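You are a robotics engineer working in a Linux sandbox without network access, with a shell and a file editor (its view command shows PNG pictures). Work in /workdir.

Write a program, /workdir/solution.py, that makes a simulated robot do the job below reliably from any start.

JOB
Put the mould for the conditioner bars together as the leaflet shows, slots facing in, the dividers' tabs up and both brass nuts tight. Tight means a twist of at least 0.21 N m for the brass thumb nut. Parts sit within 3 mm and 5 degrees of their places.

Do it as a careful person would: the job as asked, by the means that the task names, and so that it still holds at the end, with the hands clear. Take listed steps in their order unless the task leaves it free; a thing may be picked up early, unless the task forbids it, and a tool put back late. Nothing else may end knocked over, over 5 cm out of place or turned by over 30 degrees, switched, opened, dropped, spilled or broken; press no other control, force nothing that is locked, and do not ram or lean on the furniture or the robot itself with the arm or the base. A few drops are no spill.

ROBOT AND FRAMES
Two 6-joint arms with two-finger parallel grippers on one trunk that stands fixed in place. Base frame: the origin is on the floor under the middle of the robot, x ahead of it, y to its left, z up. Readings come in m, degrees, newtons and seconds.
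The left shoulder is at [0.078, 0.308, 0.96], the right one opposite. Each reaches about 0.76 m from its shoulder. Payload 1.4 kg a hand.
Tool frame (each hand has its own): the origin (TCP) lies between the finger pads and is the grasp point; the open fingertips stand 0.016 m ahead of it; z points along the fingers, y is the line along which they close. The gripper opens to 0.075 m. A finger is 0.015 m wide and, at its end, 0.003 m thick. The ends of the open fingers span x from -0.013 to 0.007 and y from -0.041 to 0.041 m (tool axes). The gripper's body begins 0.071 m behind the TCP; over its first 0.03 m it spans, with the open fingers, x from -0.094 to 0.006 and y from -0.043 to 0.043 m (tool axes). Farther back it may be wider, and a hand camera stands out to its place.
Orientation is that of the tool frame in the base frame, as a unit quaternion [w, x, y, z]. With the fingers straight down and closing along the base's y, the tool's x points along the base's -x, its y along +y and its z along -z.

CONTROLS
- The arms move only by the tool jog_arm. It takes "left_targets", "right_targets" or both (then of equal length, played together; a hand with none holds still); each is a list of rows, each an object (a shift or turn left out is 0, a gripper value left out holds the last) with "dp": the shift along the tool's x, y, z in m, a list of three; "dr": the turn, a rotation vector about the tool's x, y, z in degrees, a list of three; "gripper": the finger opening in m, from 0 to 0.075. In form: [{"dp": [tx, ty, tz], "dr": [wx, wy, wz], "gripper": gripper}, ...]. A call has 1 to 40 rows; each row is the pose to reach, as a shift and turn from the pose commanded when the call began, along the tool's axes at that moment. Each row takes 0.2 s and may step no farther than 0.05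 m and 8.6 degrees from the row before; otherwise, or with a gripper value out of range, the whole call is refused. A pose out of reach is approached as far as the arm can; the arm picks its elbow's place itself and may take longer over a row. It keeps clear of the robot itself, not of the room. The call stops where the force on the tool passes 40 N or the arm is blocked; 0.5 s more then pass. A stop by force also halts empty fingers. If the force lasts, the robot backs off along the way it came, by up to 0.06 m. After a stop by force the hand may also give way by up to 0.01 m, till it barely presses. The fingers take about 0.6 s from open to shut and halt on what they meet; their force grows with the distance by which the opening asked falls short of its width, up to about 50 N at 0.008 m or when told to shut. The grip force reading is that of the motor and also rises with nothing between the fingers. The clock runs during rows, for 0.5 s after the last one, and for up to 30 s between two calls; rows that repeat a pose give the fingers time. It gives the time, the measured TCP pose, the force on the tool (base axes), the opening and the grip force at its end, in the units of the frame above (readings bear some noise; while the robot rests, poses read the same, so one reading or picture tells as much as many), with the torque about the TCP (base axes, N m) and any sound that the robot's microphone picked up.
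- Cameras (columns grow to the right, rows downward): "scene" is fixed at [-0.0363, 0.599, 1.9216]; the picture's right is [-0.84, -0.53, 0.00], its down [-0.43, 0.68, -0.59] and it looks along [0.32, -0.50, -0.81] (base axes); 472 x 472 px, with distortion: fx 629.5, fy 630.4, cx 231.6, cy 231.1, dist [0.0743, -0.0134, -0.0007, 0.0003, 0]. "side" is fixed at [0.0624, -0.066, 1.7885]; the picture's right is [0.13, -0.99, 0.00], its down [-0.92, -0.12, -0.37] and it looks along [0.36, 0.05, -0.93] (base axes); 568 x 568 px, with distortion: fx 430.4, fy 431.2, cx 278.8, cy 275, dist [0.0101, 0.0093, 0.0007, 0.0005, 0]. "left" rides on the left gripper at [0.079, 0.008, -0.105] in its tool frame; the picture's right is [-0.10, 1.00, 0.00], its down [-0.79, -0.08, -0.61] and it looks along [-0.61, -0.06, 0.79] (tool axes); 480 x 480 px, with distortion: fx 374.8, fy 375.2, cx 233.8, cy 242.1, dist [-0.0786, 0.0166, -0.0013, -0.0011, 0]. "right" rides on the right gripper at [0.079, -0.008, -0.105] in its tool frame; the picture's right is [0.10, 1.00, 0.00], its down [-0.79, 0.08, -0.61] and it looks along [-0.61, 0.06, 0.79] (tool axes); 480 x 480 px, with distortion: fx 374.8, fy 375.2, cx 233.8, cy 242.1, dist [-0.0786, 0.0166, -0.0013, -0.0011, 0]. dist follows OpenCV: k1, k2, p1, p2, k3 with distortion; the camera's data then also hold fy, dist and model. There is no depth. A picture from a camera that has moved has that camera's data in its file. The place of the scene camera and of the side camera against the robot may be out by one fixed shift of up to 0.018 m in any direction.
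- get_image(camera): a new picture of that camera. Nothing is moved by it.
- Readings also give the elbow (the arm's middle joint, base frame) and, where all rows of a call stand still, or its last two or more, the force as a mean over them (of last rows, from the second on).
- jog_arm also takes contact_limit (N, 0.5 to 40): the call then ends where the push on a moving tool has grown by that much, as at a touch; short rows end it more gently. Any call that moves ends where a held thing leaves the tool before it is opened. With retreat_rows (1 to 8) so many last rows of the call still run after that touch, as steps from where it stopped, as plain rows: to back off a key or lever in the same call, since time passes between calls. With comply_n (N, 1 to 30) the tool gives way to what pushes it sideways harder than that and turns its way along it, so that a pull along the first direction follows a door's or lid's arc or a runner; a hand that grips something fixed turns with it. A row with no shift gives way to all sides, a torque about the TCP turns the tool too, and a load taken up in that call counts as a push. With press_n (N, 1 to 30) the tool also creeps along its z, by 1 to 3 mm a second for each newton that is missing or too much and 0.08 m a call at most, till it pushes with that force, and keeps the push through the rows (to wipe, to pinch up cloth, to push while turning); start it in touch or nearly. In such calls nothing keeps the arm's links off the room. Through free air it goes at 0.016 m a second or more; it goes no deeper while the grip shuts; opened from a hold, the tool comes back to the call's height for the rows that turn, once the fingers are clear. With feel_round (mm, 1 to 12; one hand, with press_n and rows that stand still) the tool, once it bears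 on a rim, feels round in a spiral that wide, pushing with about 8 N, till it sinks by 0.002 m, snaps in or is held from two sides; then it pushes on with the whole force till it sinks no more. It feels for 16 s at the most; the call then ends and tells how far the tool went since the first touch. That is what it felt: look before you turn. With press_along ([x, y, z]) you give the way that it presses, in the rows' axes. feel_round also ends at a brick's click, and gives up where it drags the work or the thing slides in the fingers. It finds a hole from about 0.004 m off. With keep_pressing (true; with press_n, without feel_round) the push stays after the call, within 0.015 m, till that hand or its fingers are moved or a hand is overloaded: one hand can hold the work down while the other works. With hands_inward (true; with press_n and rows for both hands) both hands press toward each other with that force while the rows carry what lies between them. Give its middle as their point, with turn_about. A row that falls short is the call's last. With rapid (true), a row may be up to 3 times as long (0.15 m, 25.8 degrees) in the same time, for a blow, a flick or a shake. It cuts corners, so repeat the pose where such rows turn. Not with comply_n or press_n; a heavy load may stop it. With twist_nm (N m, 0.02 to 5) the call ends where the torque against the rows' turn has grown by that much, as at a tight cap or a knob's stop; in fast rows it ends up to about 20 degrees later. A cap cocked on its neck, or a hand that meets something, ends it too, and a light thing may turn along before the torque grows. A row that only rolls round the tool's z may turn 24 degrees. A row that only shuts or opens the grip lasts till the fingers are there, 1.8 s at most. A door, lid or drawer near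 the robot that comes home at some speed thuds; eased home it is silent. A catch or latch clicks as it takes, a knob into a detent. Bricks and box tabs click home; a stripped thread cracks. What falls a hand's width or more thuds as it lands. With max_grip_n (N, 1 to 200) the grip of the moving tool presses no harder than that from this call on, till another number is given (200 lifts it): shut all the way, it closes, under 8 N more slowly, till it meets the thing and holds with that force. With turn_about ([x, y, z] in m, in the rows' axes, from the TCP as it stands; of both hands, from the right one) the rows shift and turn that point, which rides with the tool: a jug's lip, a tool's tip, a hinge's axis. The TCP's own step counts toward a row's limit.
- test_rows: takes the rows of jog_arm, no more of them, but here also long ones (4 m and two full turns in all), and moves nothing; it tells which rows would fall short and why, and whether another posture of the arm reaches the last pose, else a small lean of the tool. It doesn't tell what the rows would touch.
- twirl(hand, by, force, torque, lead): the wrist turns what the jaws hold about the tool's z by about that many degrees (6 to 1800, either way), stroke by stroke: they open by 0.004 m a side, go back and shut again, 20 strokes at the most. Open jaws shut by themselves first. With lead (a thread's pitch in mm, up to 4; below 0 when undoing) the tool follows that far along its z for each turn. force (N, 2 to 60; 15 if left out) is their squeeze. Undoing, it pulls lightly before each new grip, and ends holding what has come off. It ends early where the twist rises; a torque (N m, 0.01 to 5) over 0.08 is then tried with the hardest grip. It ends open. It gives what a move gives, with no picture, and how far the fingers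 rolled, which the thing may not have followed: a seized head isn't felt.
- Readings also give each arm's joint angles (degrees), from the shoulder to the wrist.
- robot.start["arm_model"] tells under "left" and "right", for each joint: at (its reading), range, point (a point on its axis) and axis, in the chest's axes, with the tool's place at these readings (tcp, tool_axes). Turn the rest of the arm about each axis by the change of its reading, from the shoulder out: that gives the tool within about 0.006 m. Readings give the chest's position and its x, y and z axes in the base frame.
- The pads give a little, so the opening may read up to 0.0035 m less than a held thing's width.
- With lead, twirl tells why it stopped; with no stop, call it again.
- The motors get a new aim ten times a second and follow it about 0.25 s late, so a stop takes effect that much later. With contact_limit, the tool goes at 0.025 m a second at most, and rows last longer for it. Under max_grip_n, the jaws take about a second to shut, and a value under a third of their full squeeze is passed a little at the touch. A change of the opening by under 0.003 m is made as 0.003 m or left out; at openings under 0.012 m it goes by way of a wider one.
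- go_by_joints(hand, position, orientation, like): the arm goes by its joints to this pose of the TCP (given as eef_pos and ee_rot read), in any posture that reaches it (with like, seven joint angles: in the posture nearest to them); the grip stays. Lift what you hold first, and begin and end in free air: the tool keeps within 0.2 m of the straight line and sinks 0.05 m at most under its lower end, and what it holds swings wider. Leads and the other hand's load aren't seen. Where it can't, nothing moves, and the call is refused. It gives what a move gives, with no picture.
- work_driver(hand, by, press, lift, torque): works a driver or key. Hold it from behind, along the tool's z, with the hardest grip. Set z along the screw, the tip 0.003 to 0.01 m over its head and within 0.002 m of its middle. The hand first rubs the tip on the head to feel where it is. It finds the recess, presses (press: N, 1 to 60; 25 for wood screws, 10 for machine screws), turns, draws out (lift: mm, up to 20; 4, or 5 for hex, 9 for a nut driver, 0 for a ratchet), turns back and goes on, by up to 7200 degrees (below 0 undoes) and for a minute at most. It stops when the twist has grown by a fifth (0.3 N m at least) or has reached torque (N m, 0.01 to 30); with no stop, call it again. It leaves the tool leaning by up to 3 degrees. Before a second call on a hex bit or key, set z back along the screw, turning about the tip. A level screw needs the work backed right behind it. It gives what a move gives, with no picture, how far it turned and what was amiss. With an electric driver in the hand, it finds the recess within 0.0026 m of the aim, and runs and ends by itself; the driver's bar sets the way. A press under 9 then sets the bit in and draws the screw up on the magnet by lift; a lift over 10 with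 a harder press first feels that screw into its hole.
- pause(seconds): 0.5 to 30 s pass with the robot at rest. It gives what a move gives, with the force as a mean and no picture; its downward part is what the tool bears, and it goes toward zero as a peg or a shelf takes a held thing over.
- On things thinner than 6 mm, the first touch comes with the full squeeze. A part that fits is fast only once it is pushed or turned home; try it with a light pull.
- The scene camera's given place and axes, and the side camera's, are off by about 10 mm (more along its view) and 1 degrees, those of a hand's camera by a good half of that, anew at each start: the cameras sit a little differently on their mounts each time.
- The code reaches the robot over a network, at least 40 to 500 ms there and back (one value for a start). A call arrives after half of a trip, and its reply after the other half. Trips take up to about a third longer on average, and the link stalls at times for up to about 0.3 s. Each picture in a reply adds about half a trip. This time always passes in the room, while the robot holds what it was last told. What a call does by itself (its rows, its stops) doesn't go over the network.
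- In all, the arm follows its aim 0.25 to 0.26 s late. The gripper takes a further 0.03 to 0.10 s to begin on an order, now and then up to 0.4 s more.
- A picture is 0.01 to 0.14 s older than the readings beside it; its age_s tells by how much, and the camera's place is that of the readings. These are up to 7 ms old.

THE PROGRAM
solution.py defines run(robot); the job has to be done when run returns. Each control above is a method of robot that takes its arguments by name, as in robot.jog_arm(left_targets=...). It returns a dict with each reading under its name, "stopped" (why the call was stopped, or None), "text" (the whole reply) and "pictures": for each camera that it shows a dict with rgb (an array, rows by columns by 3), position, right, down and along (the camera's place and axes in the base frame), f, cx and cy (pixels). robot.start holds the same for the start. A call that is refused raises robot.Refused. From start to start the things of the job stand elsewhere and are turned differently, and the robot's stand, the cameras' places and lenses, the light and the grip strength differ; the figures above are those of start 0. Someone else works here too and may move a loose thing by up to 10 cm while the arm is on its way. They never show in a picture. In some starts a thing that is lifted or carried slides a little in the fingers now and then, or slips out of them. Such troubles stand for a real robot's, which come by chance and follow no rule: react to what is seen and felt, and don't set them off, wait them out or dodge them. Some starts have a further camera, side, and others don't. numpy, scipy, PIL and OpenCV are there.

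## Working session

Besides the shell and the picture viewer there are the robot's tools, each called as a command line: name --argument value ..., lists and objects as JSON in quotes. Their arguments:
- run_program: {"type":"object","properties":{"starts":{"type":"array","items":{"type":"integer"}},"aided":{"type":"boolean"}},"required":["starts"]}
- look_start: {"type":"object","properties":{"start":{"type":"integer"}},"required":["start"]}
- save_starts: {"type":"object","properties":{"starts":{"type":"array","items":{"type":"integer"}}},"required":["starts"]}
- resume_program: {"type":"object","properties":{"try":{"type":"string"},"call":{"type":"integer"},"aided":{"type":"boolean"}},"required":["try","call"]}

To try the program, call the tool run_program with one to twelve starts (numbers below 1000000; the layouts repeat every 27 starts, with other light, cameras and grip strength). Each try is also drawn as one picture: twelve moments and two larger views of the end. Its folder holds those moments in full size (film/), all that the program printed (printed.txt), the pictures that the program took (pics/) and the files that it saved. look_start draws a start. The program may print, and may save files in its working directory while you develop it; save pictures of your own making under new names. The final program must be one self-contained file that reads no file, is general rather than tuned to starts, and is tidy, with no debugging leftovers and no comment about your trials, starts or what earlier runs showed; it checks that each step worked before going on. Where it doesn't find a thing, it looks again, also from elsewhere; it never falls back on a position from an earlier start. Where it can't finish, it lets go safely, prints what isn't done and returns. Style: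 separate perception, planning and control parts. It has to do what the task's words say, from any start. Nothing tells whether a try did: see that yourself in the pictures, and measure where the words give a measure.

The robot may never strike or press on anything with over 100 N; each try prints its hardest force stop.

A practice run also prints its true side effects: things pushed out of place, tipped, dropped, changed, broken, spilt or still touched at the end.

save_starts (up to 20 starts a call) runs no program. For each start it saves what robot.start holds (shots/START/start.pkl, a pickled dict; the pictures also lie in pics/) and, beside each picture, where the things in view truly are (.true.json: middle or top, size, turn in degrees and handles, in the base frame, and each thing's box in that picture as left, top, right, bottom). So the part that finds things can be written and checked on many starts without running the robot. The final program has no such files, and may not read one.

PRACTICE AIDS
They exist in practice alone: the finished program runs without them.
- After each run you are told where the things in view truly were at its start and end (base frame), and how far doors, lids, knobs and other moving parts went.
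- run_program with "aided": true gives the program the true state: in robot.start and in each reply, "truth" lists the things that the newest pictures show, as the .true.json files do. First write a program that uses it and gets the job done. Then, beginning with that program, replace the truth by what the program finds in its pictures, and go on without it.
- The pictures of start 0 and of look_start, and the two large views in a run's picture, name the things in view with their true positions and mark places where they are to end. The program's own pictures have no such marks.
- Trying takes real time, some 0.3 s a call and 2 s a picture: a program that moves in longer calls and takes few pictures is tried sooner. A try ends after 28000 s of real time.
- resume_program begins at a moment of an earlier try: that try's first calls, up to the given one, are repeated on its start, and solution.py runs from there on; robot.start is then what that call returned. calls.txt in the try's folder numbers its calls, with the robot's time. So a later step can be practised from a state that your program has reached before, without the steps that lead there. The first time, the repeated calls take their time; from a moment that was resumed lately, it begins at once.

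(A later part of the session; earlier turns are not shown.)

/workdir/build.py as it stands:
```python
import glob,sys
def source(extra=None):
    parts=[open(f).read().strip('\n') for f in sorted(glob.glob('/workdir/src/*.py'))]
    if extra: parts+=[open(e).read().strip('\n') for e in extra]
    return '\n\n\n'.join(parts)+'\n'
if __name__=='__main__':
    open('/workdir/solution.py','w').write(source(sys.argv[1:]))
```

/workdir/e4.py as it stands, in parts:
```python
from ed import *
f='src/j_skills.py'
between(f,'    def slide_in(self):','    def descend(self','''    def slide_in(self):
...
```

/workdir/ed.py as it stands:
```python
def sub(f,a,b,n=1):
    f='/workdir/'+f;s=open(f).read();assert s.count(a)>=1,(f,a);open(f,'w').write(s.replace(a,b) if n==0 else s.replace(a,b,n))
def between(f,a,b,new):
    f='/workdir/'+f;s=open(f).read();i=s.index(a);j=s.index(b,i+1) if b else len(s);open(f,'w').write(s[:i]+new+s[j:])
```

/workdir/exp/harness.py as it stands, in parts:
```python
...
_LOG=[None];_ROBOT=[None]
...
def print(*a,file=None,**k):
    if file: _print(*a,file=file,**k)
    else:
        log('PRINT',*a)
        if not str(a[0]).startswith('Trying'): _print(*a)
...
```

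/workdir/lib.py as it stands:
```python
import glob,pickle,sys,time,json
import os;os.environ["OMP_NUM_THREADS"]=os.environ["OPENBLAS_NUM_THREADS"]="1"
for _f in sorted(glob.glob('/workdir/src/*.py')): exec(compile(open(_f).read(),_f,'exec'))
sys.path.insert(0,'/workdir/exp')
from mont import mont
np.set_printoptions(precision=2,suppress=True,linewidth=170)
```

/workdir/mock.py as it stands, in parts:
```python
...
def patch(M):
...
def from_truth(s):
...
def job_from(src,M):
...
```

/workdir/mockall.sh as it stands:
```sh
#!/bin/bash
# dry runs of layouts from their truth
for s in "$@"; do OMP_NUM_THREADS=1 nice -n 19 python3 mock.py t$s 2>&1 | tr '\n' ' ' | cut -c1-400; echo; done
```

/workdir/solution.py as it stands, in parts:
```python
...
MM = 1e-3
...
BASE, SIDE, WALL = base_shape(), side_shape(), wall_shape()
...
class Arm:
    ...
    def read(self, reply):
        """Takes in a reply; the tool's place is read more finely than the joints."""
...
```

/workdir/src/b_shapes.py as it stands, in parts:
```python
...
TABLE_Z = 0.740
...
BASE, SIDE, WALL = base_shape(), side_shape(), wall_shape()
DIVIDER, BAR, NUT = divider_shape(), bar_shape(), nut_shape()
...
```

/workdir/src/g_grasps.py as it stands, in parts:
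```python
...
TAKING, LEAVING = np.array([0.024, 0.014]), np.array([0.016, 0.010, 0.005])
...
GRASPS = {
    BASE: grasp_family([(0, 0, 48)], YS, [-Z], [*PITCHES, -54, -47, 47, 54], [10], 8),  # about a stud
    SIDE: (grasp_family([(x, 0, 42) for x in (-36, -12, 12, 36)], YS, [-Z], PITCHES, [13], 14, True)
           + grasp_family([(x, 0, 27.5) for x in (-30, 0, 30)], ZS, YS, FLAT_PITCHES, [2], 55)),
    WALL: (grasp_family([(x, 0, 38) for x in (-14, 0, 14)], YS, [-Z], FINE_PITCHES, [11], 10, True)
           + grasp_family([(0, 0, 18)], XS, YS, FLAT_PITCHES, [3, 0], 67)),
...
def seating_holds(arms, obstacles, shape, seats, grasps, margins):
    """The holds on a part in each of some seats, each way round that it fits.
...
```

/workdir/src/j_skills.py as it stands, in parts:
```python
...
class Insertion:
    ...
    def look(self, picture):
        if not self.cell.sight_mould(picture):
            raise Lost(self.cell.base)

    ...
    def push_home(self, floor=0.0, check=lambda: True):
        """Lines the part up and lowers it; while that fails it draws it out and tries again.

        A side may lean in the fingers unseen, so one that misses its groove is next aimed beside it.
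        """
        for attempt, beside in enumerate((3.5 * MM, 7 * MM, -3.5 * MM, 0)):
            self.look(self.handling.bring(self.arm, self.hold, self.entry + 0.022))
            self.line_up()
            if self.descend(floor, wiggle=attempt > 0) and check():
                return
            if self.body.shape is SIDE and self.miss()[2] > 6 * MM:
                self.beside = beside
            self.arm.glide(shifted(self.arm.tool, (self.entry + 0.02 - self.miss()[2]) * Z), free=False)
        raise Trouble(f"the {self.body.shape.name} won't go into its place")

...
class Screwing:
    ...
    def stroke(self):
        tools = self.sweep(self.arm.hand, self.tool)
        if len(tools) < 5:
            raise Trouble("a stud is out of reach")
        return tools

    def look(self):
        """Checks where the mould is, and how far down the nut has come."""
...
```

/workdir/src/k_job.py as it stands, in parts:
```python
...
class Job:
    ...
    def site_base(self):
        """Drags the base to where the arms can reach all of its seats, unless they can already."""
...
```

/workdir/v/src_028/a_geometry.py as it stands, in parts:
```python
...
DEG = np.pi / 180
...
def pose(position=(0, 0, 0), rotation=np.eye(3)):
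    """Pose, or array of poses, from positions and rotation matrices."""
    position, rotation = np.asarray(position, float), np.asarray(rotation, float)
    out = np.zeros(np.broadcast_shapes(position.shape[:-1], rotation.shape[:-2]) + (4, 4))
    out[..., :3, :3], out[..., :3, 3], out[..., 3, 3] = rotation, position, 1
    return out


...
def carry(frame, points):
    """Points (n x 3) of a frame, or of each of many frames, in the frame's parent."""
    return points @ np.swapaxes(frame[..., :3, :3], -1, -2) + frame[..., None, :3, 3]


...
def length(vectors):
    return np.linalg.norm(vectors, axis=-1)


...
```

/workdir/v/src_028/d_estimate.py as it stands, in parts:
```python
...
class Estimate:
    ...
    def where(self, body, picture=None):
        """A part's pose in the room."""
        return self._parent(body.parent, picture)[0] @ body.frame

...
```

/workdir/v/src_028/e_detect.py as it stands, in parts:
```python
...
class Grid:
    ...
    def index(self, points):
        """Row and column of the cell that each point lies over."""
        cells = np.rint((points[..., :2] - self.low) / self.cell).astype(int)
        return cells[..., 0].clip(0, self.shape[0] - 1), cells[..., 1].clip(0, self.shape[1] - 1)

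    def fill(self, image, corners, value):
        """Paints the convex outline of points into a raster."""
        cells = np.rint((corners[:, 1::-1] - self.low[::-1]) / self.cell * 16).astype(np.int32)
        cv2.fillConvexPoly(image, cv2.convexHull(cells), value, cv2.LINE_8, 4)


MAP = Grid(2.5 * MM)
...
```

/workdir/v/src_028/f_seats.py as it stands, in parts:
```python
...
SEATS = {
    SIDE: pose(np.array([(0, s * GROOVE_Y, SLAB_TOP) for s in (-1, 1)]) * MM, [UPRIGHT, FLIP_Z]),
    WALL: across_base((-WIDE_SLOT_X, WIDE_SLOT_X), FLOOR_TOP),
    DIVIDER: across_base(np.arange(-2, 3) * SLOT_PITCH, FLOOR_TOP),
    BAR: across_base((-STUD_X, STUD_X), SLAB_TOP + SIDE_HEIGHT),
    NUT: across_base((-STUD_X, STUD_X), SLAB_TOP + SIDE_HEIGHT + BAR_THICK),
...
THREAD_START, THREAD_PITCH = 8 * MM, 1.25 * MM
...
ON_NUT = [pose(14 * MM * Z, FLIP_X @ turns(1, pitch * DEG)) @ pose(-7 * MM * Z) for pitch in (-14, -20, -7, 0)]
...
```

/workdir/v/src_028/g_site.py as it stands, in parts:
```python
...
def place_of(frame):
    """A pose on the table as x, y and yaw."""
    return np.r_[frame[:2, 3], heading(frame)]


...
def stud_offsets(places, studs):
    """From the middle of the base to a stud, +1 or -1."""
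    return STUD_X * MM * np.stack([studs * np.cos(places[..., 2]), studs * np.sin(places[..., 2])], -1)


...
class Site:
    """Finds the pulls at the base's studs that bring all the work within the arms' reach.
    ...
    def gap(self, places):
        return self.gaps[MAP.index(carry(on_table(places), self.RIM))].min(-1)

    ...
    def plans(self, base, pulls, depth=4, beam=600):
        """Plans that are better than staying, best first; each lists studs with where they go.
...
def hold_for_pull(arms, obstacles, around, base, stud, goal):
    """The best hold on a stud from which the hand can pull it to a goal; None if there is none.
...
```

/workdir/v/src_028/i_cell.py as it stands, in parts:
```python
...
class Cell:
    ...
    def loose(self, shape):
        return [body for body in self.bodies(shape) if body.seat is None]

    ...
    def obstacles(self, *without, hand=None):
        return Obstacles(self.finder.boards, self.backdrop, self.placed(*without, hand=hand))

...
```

```bash
cd /workdir; cat > e5.py <<'E'
from ed import *
f='src/j_skills.py'
sub(f,'''        for attempt, beside in enumerate((3.5 * MM, 7 * MM, -3.5 * MM, 0)):
            self.look(''','''        besides = iter(np.array([5.5, 3, -4, 8, 0]) * MM)
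        for attempt in range(5 if self.body.shape is SIDE else 3):
            self.look(''')
sub(f,"self.beside = beside","self.beside = next(besides)")
E
python3 e5.py; python3 build.py; python3 -c "import ast;ast.parse(open('solution.py').read())"; python3 -m pyflakes solution.py 2>&1 | head; awk 'length>118' solution.py | wc -l; (timeout 200 ./mockall.sh 20 > v/m20.txt 2>&1 &) ; timeout 200 ./mockall.sh 7; sleep 5; cat v/m20.txt; sed -n 1,30p solution.py
```

```text
python3.13: No module named pyflakes
0
The mould is assembled. t20 sim 807 cpu 53 {'DRAG': 0, 'PICK': 14, 'PUT_DOWN': 1, 'HAND_OVER': 0, 'PUSH': 0, 'TROUBLE': 0, 'MOCK': 1} 

"""Assembles the mould for the conditioner bars as its leaflet shows.

The file has four parts:
  models      the shapes of the parts and of the gripper, and the arm's kinematics;
  perception  fits those shapes to the hand cameras' pictures and keeps one joint
              estimate of the parts' poses and of the errors of arms and cameras;
  planning    picks a place for the base, grasps, regrasps and collision-free paths;
  control     moves the soft arms, and carries out and checks the leaflet's steps.
Lengths are in metres and angles in radians unless a name or comment says otherwise.
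A pose is a 4 x 4 matrix.
"""
import itertools
from collections import Counter
from dataclasses import dataclass, replace
from functools import partial

import cv2
import numpy as np
from scipy.spatial import ConvexHull
from scipy.spatial.transform import Rotation

MM = 1e-3
DEG = np.pi / 180
X, Y, Z = np.eye(3)
HANDS = ("left", "right")
RANDOM = np.random.default_rng(0)


# ======================================================================================
# Models: geometry
```

```bash
cd /workdir; sed -n 70,120p mock.py; ls -t v/*.txt v/*.log /tmp/*.txt 2>/dev/null | head -5; pgrep -af mock.py
```

```text
        finally:m.fast=False
    low=[False]
    Arm.twist=lambda a:.35*low[0]
    @after(Screwing,'turn')
    def _(old,s,p):
        low[0]=s.height<.3*MM;return old(s,p)
    Screwing.look=lambda s:True
    G['checkpoint']=lambda *a:None
def from_truth(s):
    m=Mock({h:polar_posture(Kinematics(h),*PARKING) for h in HANDS});_ROBOT[0]=Logged(m);job=Job(_ROBOT[0]);c=job.cell;E=c.estimate;T=[]
    for cam in('scene','side','left','right'):
        f=f'shots/{s}/pics/000_{cam}.true.json'
        if os.path.exists(f): T+=[t for t in json.load(open(f))['things'] if 'centre' in t and not any(t['name']==u['name'] and t['centre']==u['centre'] for u in T)]
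    B=np.zeros(MAP.shape,np.uint8);rng=np.random.default_rng(s)
    for t in T:
        if t['name']=='parts board': MAP.fill(B,np.array(t['centre'][:2])+np.array(list(itertools.product((-.5,.5),repeat=2)))*t['size'][:2]@turns(2,t['yaw']*DEG)[:2,:2].T,1)
        if t['name'] in NAMES:
            sh,F=truth_pose(t);R=F[:3,:3]
            if t['tilt']>30: R=R@(turns(0,np.pi/2*(1-2*(s%2))) if sh is SIDE else turns(0,t['tilt']*DEG))
            b=E.add_body(sh,pose(np.array(t['centre'])-R@sh.centre,R),spread(1,1));b.in_holder=sh is DIVIDER
            if sh is BASE: c.base=b;b.frame[2,3]=TABLE_Z
    c.finder.boards=B>0;c.finder.find=lambda *a:None;c.take_stock([]);del c.finder.find
    assert not any(map(c.missing,SEATS)),[(k.name,c.missing(k)) for k in SEATS]
    with open(f'v/truth{s}.pkl','wb') as o:G['_P'](o).dump(job)
    return f'v/truth{s}.pkl'
def job_from(src,M):
    if src[0]=='t': src=from_truth(int(src[1:]))
    if src.isdigit():
        f=f'v/job{src}.pkl'
        if not os.path.exists(f):
            m=Mock({h:polar_posture(Kinematics(h),*PARKING) for h in HANDS});_ROBOT[0]=Logged(m);job=Job(_ROBOT[0]);c=job.cell
            E,P=load(int(src),c.estimate);c.base=c.finder.find_base(P);c.finder.map_boards(P);c.take_stock(P)
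            for a in c.arms.values():a.read(m.start)
            with open(f,'wb') as o:G['_P'](o).dump(job)
        src=f
    _ROBOT[0]=Logged(types.SimpleNamespace(start={},Refused=Mock.Refused));job=G['_U'](open(src,'rb')).load()
    M[0]=m=Mock({h:a.reading.copy() for h,a in job.cell.arms.items()});m.job=job;_ROBOT[0].r=m
    for h,a in job.cell.arms.items():m.c[h]=a.command.copy();m.w[h]=a.state.opening
    return job
if __name__=='__main__':
    M=[None];os.makedirs('v/mock',exist_ok=True);_LOG[0]=open('/dev/null','w')
    for src in sys.argv[1:]: job_from(src,M)
    patch(M)
    for src in sys.argv[1:]:
        name=src.split("start")[-1].split("/")[0];_LOG[0]=open(f'v/mock/{name}.txt','w');job=job_from(src,M);t=time.time();stock(job.cell)
        try:job.run()
        except (Exception,Enough): import traceback;_print(traceback.format_exc()[-250:])
        txt=open(f'v/mock/{name}.txt').read()
        _print(name,'sim %.0f cpu %.0f'%(M[0].t,time.time()-t),{k:txt.count('] '+k+' ') for k in('DRAG','PICK','PUT_DOWN','HAND_OVER','PUSH','TROUBLE','MOCK')},flush=True)
v/m20.txt
v/mockall.txt
v/tip_side.txt
v/tip_wall.txt
v/o1.txt
```

```bash
cd /workdir; grep -E "DRAG|PICK|PUT_DOWN|HAND_OVER|TROUBLE|MOCK|SITE|PUSH |PRINT" v/mock/t7.txt | cut -c1-150 | tail -22; tail -2 v/mock/t7.txt | cut -c1-200; ls -la v/mock/t7.txt v/truth7.pkl; grep MOCK v/mock/t20.txt
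```

```text
[145] PUT_DOWN t=375 left c[0. 0. 5.] tilt 5 lean 0 open 58 at [472. 120. 757.]
[150] PICK t=387 clamp bar right c[0. 0. 5.] tilt 35 lean 0 open 58 at [473. 120. 757.]
[160] MOCK HIT hand/end wall -5.0
[161] PICK t=417 clamp bar left c[0. 0. 5.] tilt 20 lean 0 open 58 at [563. 303. 754.]
[166] PUT_DOWN t=432 left c[0. 0. 5.] tilt 20 lean 0 open 58 at [542.  93. 757.]
[171] PICK t=445 clamp bar right c[-22.   0.   5.] tilt 40 lean 0 open 58 at [543.  92. 757.]
[181] MOCK HIT hand/end wall -2.6
[182] PICK t=476 nut left c[ 0.  0. 14.] tilt 0 lean 0 open 51 at [528. 159. 748.]
[187] PUT_DOWN t=491 left c[ 0.  0. 14.] tilt 0 lean 0 open 51 at [485. 122. 748.]
[192] PICK t=506 nut right c[ 0.  0. 14.] tilt 30 lean 0 open 51 at [485. 123. 748.]
[255] TROUBLE in take the place of the nut is out of reach
[255] PRINT Trying again: the place of the nut is out of reach.
[255] SITE_BASE t=761 
[255] SITED [ 572. -133.  136.]
[255] TROUBLE in take the place of the nut is out of reach
[255] PRINT Trying again: the place of the nut is out of reach.
[255] SITE_BASE t=761 
[255] SITED [ 572. -133.  136.]
[255] TROUBLE in take the place of the nut is out of reach
[255] PRINT Trying again: the place of the nut is out of reach.
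[255] SITE_BASE t=761 
[255] SITED [ 572. -133.  136.]
[255] SITED [ 572. -133.  136.]
[255] TAKE t=761 
-rw-r--r-- 1 agent agent   49595 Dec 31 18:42 v/mock/t7.txt
-rw-r--r-- 1 agent agent 1867814 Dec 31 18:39 v/truth7.pkl
[121] MOCK HIT hand/end wall -3.4
```

```bash
cd /workdir; cat src/g_site.py | sed -n 1,150p; grep -E "DRAG|SITE|PUSH_HOME.*nut|TIGHTEN" v/mock/t7.txt | cut -c1-170 | head -12
```

```text
# ======================================================================================
# Planning: a place for the base
# ======================================================================================

PULL_COST = 2.0
PULL_REACH = 0.28, 0.68     # of a stud from the shoulder
GYRATION = 0.125    # the radius at which friction, on the table and in the fingers, resists a turn
# What it costs if a part can't go to its seat in the grasp that took it.
DETOURS = {SIDE: 2.5, WALL: 3.0, DIVIDER: 6.0, BAR: 1.5}


def place_of(frame):
    """A pose on the table as x, y and yaw."""
    return np.r_[frame[:2, 3], heading(frame)]


def on_table(places):
    return pose(places * (1, 1, 0) + TABLE_Z * Z, turns(2, places[..., 2]))


def stud_offsets(places, studs):
    """From the middle of the base to a stud, +1 or -1."""
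    return STUD_X * MM * np.stack([studs * np.cos(places[..., 2]), studs * np.sin(places[..., 2])], -1)


def pulled(places, studs, steps):
    """Where the base slides when a stud makes a short step."""
    offsets = stud_offsets(places, studs)
    moment = offsets[..., 0] * steps[..., 1] - offsets[..., 1] * steps[..., 0]
    turned = places + moment[..., None] / (GYRATION ** 2 + (STUD_X * MM) ** 2) * Z
    turned[..., :2] += offsets + steps - stud_offsets(turned, studs)
    return turned


class Site:
    """Finds the pulls at the base's studs that bring all the work within the arms' reach.

    parts lists the loose parts, each as its shape, its pose and the obstacles around it.
    """

    RIM = thin_out(BASE.points[abs(BASE.points[:, 2] - FEET * MM) < 1e-4], 0.02)
    RADII = np.arange(0.15, 0.8, 0.01)

    def __init__(self, arms, parts, obstacles, table):
        self.arms = arms
        self.shoulders = np.array([arm.kinematics.origin[:2] for arm in arms.values()])
        cells = obstacles.GRID.index(MAP.points)
        free = (cv2.dilate(table.astype(np.uint8), np.ones((15, 15), np.uint8))
                & (obstacles.ground[cells] == TABLE_Z) & (obstacles.things[cells] == 0)
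                & (MAP.points[..., 0] > 0.26))
        self.gaps = cv2.distanceTransform(free, cv2.DIST_L2, 5) * MAP.cell
        self.turning = [self.turning_costs(arm.kinematics) for arm in arms.values()]
        self.grasps = {shape: [grasp for grasp in GRASPS[shape] if grasp.tool[2, 2] < -0.75
                               and abs(grasp.contact[0]) < 13 * MM] for shape in DETOURS}
        self.takes, self.centres = {shape: [] for shape in DETOURS}, np.zeros((0, 3))
        for shape, frame, around in parts:
            self.centres = np.vstack([self.centres, carry(frame, shape.centre[None])])
            if shape in DETOURS:
                costs = taking_holds(arms, around, shape, frame, self.grasps[shape]).costs.min(0)
                self.takes[shape] += [costs - costs.min()] if np.isfinite(costs).any() else []

    def turning_costs(self, kinematics):
        """How hard it is to screw a nut on a stud, for each distance from a shoulder."""
        foot = np.r_[kinematics.origin[:2], TABLE_Z + SEATS[NUT][0, 2, 3] + THREAD_START]
        sweeps = np.array([max(len(stroke(kinematics, pose(foot + radius * X), tool, 0.01)) for tool in ON_NUT)
                           for radius in self.RADII + 0.01]) * STROKE_STEP
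        return 5 * np.pi / (sweeps + 1) + 60 * (self.RADII - 0.5).clip(0)

    def gap(self, places):
        return self.gaps[MAP.index(carry(on_table(places), self.RIM))].min(-1)

    def radii(self, places, studs):
        """How far a stud is from each shoulder."""
        return length((places[:, :2] + stud_offsets(places, studs))[:, None] - self.shoulders)

    def rough_cost(self, places):
        return sum(np.min([np.interp(radii, self.RADII, costs)
                           for radii, costs in zip(self.radii(places, stud).T, self.turning)], 0)
                   for stud in (-1, 1))

    def cost(self, places):
        """How hard the job is with the base at each of some places."""
        bases = on_table(places)[:, None]
        gaps = length((abs(carry(inverse(bases[:, 0]), self.centres)) - BASE.high)[..., :2].clip(0))
        total = self.rough_cost(places) + 5 * ((1 - gaps / 0.07).clip(0) ** 2).sum(1)
        for shape, grasps in self.grasps.items():
            costs = seating_holds(self.arms, None, shape, bases @ SEATS[shape], grasps, LEAVING[:1]).costs
            costs = costs.reshape(len(places), len(SEATS[shape]), -1, costs.shape[1]).min(2)
            detour = costs.min(2).clip(max=20) + DETOURS[shape]
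            total += np.mean([np.minimum((costs + take).min(2), detour) for take in self.takes[shape]]
                             or [detour], 0).sum(1)
        return total

    def successors(self, places, pull_cost):
        """All single pulls from some places: whence, the stud, the cost, and the place reached."""
        whence, studs, angles = np.array(list(itertools.product(
            range(len(places)), (-1, 1), range(0, 360, 20)))).T
        steps, places = 0.01 * turns(2, angles * DEG)[:, :2, 0], places[whence]
        hands = self.radii(places, studs) < PULL_REACH[1]
        stretch = 40 * (self.radii(places, studs).min(1) - 0.63).clip(0)
        least = np.minimum(self.gap(places), 12 * MM) - 1 * MM
        out = []
        for count in range(1, 17):
            places = pulled(places, studs, steps)
            radii = self.radii(places, studs)
            hands &= (PULL_REACH[0] < radii) & (radii < PULL_REACH[1]) & (self.gap(places) > least)[:, None]
            places, whence, studs, steps, least, hands, stretch = (
                column[hands.any(1)] for column in (places, whence, studs, steps, least, hands, stretch))
            if count > 2:
                squeeze = (1 - self.gap(places) / 0.035).clip(0)
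                out.append((whence, studs, pull_cost + 0.04 * count + 2 * squeeze + stretch, places))
        return [np.concatenate(column) for column in zip(*out)]

    def plans(self, base, pulls, depth=4, beam=600):
        """Plans that are better than staying, best first; each lists studs with where they go.

        The more pulls have been made, the more a further one has to gain.
        """
        start, pull_cost = place_of(base), PULL_COST * (1 + pulls / 3)
        places, spent, parents, studs = start[None], np.zeros(1), np.zeros(1, int), np.zeros(1)
        front = np.arange(1)
        for _ in range(depth):
            whence, pulled_studs, costs, reached = self.successors(places[front], pull_cost)
            whence, fresh = front[whence], len(places) + np.arange(len(whence))
            places, spent = np.vstack([places, reached]), np.r_[spent, spent[whence] + costs]
            parents, studs = np.r_[parents, whence], np.r_[studs, pulled_studs]
            front = fresh[self.promising(places[fresh], spent[fresh], beam)]
            if not len(front):
                break
        spent += abs(places[:, 2] - start[2])
        ends = self.promising(places, spent, 400)
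        gains = self.cost(start[None]) - self.cost(places[ends]) - spent[ends]
        for end in ends[np.argsort(-gains)[:np.count_nonzero(gains > 0.01)]]:
            plan = []
            while end:
                plan.insert(0, (studs[end], places[end, :2] + stud_offsets(places[end], studs[end])))
                end = parents[end]
            yield plan

    def promising(self, places, spent, count):
        """Picks places that are cheap to reach, look good and differ from each other."""
        order = np.argsort(spent + self.rough_cost(places))
        cells = np.floor(places[order] / (0.015, 0.015, 8 * DEG))
        return order[np.sort(np.unique(cells, axis=0, return_index=True)[1])[:count]]


def hold_for_pull(arms, obstacles, around, base, stud, goal):
    """The best hold on a stud from which the hand can pull it to a goal; None if there is none.

    around holds the obstacles but for the base. The arm must be able to aim beyond the goal.
[0] SITE_BASE t=0 
[0] DRAG t=0 right c[ 0.  0. 48.] tilt 10 lean 0 open 32 at [ 518. -153.  740.] stud 1 by [-25.  43.] from [ 611. -108. -154.]
[7] DRAGGED [ 593.  -83. -165.]
[10] DRAG t=27 right c[ 0.  0. 48.] tilt 54 lean 0 open 32 at [692. -57. 740.] stud -1 by [  23. -128.] from [ 593.  -83. -165.]
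[16] DRAGGED [ 615. -160.  166.]
[19] DRAG t=59 right c[ 0.  0. 48.] tilt 20 lean 0 open 32 at [ 515. -136.  740.] stud 1 by [-16.  89.] from [ 615. -160.  166.]
[25] DRAGGED [ 588. -100.  149.]
[28] DRAG t=87 right c[ 0.  0. 48.] tilt 47 lean 0 open 32 at [ 676. -153.  740.] stud -1 by [-30. -52.] from [ 588. -100.  149.]
[34] DRAGGED [ 572. -133.  136.]
[37] SITED [ 572. -133.  136.]
[197] PUSH_HOME t=522 nut right c[ 0.  0. 14.] tilt 30 lean 0 open 43 at [499. -61. 825.] seat [103.   0.]
[205] TIGHTEN t=545 ('', 'right', 212, 14)
```

```bash
cd /workdir; cat > t60.py <<'E'
from t30 import *
job=job_from('v/truth7.pkl',[0]);c=job.cell;arms=c.estimate.arms;K=arms['right'].kinematics
S=Site(arms,[],c.obstacles(c.base),c.table)
for r,cost in zip(S.RADII,S.turning[1]):
    if not(.2<r<.33 or .5<r<.63): continue
    foot=np.r_[K.origin[:2],TABLE_Z+SEATS[NUT][0,2,3]]+r*X
    H=seating_holds(arms,None,NUT,pose(foot)[None],GRASPS[NUT],LEAVING)
    n=len(GRASPS[NUT])
    print('%.2f %.1f'%(r,cost),max(len(stroke(K,pose(foot+THREAD_START*Z),t)) for t in ON_NUT)*4,np.isfinite(H.costs.min(0)[n:]).sum(),H.costs[:,n:].min().round(1))
E
python3 t60.py; for s in runs/028_*; do grep SITED $s/log.txt | tail -1 | tr -d '[].' | awk -v s=$s '{x=$3;y=$4;a=$5*3.14159/180;o="";for(k=-1;k<2;k+=2){px=x+k*103*cos(a);py=y+k*103*sin(a);l=sqrt((px-60)^2+(py-300)^2);r=sqrt((px-60)^2+(py+300)^2);o=o" "int(l<r?l:r)};print s,x,y,$5,o}'; done
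```

```text
0.20 2.9 252 36 0.0
0.21 2.9 252 36 0.0
0.22 2.9 252 36 0.0
0.23 3.0 252 36 0.0
0.24 3.0 244 36 0.0
0.25 3.0 244 36 0.0
0.26 3.0 244 36 0.0
0.27 3.0 244 36 0.0
0.28 3.0 244 36 0.0
0.29 3.0 244 36 0.0
0.30 3.0 244 36 0.0
0.31 3.0 244 36 0.0
0.32 3.0 244 36 0.0
0.50 4.2 212 12 0.6
0.51 5.4 164 10 0.7
0.52 6.6 140 8 0.9
0.53 9.0 116 4 0.9
0.54 18.1 76 4 0.9
0.55 18.7 20 0 inf
0.56 19.3 0 0 inf
0.57 19.9 0 0 inf
0.58 20.5 0 0 inf
0.59 21.1 0 0 inf
0.60 21.7 0 0 inf
0.61 22.3 0 0 inf
0.62 22.9 0 0 inf
runs/028_start29 485 -153 104  452 470
runs/028_start34 482 -101 -80  503 450
runs/028_start35 476 -40 79  427 496
runs/028_start37 500 -83 87  449 526
runs/028_start39 403 -10 65  358 443
runs/028_start40 447 -138 -2  328 514
runs/028_start42 500 -82 88  451 524
runs/028_start45 487 -51 109  484 468
runs/028_start47 466 -21 83  431 472
runs/028_start49 496 -89 91  450 519
runs/028_start50 494 -50 -67  469 498
runs/028_start53 427 -166 -18  316 476
```

```bash
cd /workdir; python3 - <<'E'
from ed import *
sub('src/g_site.py','return 5 * np.pi / (sweeps + 1) + 60 * (self.RADII - 0.5).clip(0)','return 5 * np.pi / (sweeps + 1) + 60 * (self.RADII - 0.5).clip(0) + 30 * (sweeps < 60 * DEG)')
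E
cat > t61.py <<'E'
from mock import *;from mock import _LOG
import mock
M=[None];_LOG[0]=open('/dev/null','w')
srcs=['t'+s for s in sys.argv[1:]]
for s in srcs: from_truth(int(s[1:]))
patch(M)
for s in srcs:
    job=job_from('v/truth%s.pkl'%s[1:],M);t=time.time()
    try: job.site_base()
    except Trouble as e: print(e)
    p=place_of(job.cell.base.frame);sh=np.array([[.06,.3],[.06,-.3]])
    print(s,job.pulls,(p/(MM,MM,DEG)).round(),[round(length(p[:2]+stud_offsets(p,k)-sh).min()/MM) for k in(-1,1)],'%.0f'%(time.time()-t),flush=True)
E
export OMP_NUM_THREADS=1; (timeout 100 python3 t61.py 0 1 2 3 4 5 6 > v/s1.txt 2>&1 &); timeout 100 python3 t61.py 7 8 9 10 11 12 13; cat v/s1.txt
```

```text
t7 8 [ 502. -116.   90.] [449, 527] 17
t8 3 [470. -45.  79.] [419, 495] 13
t9 3 [ 502. -264.  123.] [501, 405] 11
t10 3 [476. -63.  90.] [437, 491] 9
t11 1 [471. -65. 132.] [505, 448] 10
t12 2 [400. -13.  57.] [348, 456] 12
t13 2 [393. -65.  61.] [318, 471] 13
t0 1 [ 447. -187. -180.] [503, 305] 7
t1 1 [ 414. -153.   30.] [281, 486] 11
t2 1 [ 526. -165.  -14.] [400, 576] 6
t3 0 [ 598. -169. -102.] [606, 517] 3
t4 5 [ 529. -129.  125.] [536, 482] 16
t5 2 [ 445. -111. -179.] [524, 338] 7
t6 1 [ 495. -158.  -71.] [467, 471] 9
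```

```bash
cd /workdir; grep -h SITED runs/0[12]*_start3/log.txt runs/0[12]*_start2/log.txt | tail; grep -h "DRAG " runs/028_start29/log.txt | cut -c1-150; ls runs/028_start29/ck[45]?.pkl; ls runs/0[12]*_start3/ck[45]?.pkl; cat > t62.py <<'E'
from t30 import *
import glob
ims=[]
for f in sys.argv[1:]:
    job=job_from(f,[0]);c=job.cell;arms=c.estimate.arms
    parts=[(s,c.estimate.where(b),c.obstacles(b)) for s in SEATS for b in c.loose(s)]
    S=Site(arms,parts,c.obstacles(c.base),c.table);B=c.estimate.where(c.base)
    im=np.dstack([(S.gaps>0)*120,c.table*120,c.finder.boards*200]).astype('u1');m=np.zeros(MAP.shape,'u1');MAP.fill(m,carry(B,BASE.corners),1);im[m>0]+=50
    o=c.obstacles(c.base);im[o.things[o.GRID.index(MAP.points)]>0]=255
    ims.append(im[::-1,::-1]);P=list(itertools.islice(S.plans(B,0),30))
    print(f,(place_of(B)/(MM,MM,DEG)).round(),S.gap(place_of(B)[None]),len(P),[hold_for_pull(arms,c.obstacles(),c.obstacles(c.base),B,*p[0]) is not None for p in P].count(True),P[:1])
cv2.imwrite('v/a.png',np.vstack(ims))
E
python3 t62.py v/truth2.pkl v/truth3.pkl $(ls runs/028_start29/ck[45]?.pkl | head -1)
```

```text
[83] SITED [ 490. -147.  104.]
[51] DRAG t=92 right c[ 0.  0. 48.] tilt 40 lean 0 open 32 at [ 651. -146.  739.] stud -1 by [-10. -59.] from [ 548. -139.  176.]
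[68] DRAG t=152 right c[ 0.  0. 48.] tilt 30 lean 0 open 32 at [ 451. -140.  740.] stud 1 by [48. 92.] from [ 550. -170.  163.]
[84] DRAG t=187 right c[ 0.  0. 48.] tilt 40 lean 0 open 32 at [ 638. -183.  740.] stud -1 by [-136.  -58.] from [ 562. -113.  138.]
runs/028_start29/ck51.pkl
runs/021_start3/ck51.pkl
v/truth2.pkl [ 548. -140.   -4.] [0.02] 30 29 [[(np.float64(1.0), array([ 0.63, -0.19]))]]
v/truth3.pkl [ 598. -169. -102.] [0.01] 0 0 []
runs/028_start29/ck51.pkl [ 548. -139.  176.] [0.04] 30 30 [[(np.float64(-1.0), array([ 0.64, -0.21])), (np.float64(1.0), array([ 0.5 , -0.05])), (np.float64(-1.0), array([ 0.5 , -0.24]))]]
```

View /workdir/v/a.png

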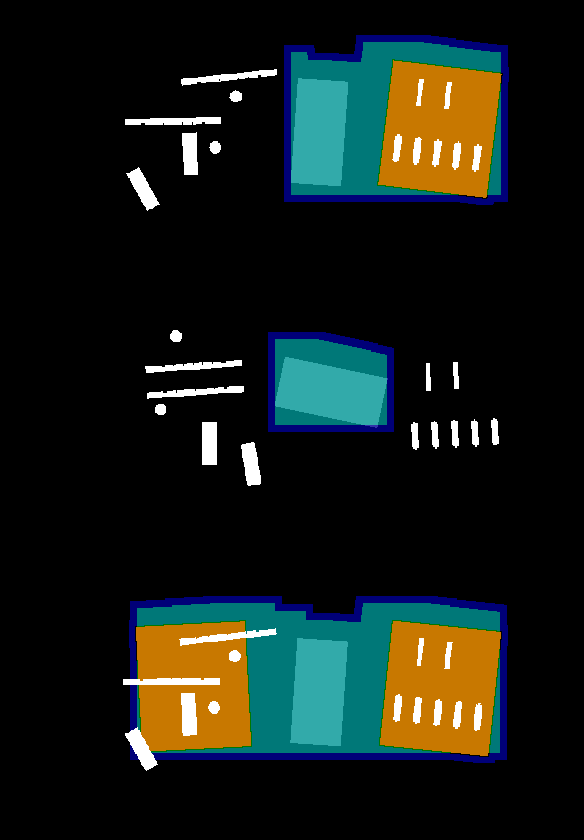

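```bash
cd /workdir; python3 build.py; python3 -c "import solution"; cp -r src v/src_031; cp solution.py v/solution_031.py
```

```text
(no output)
```

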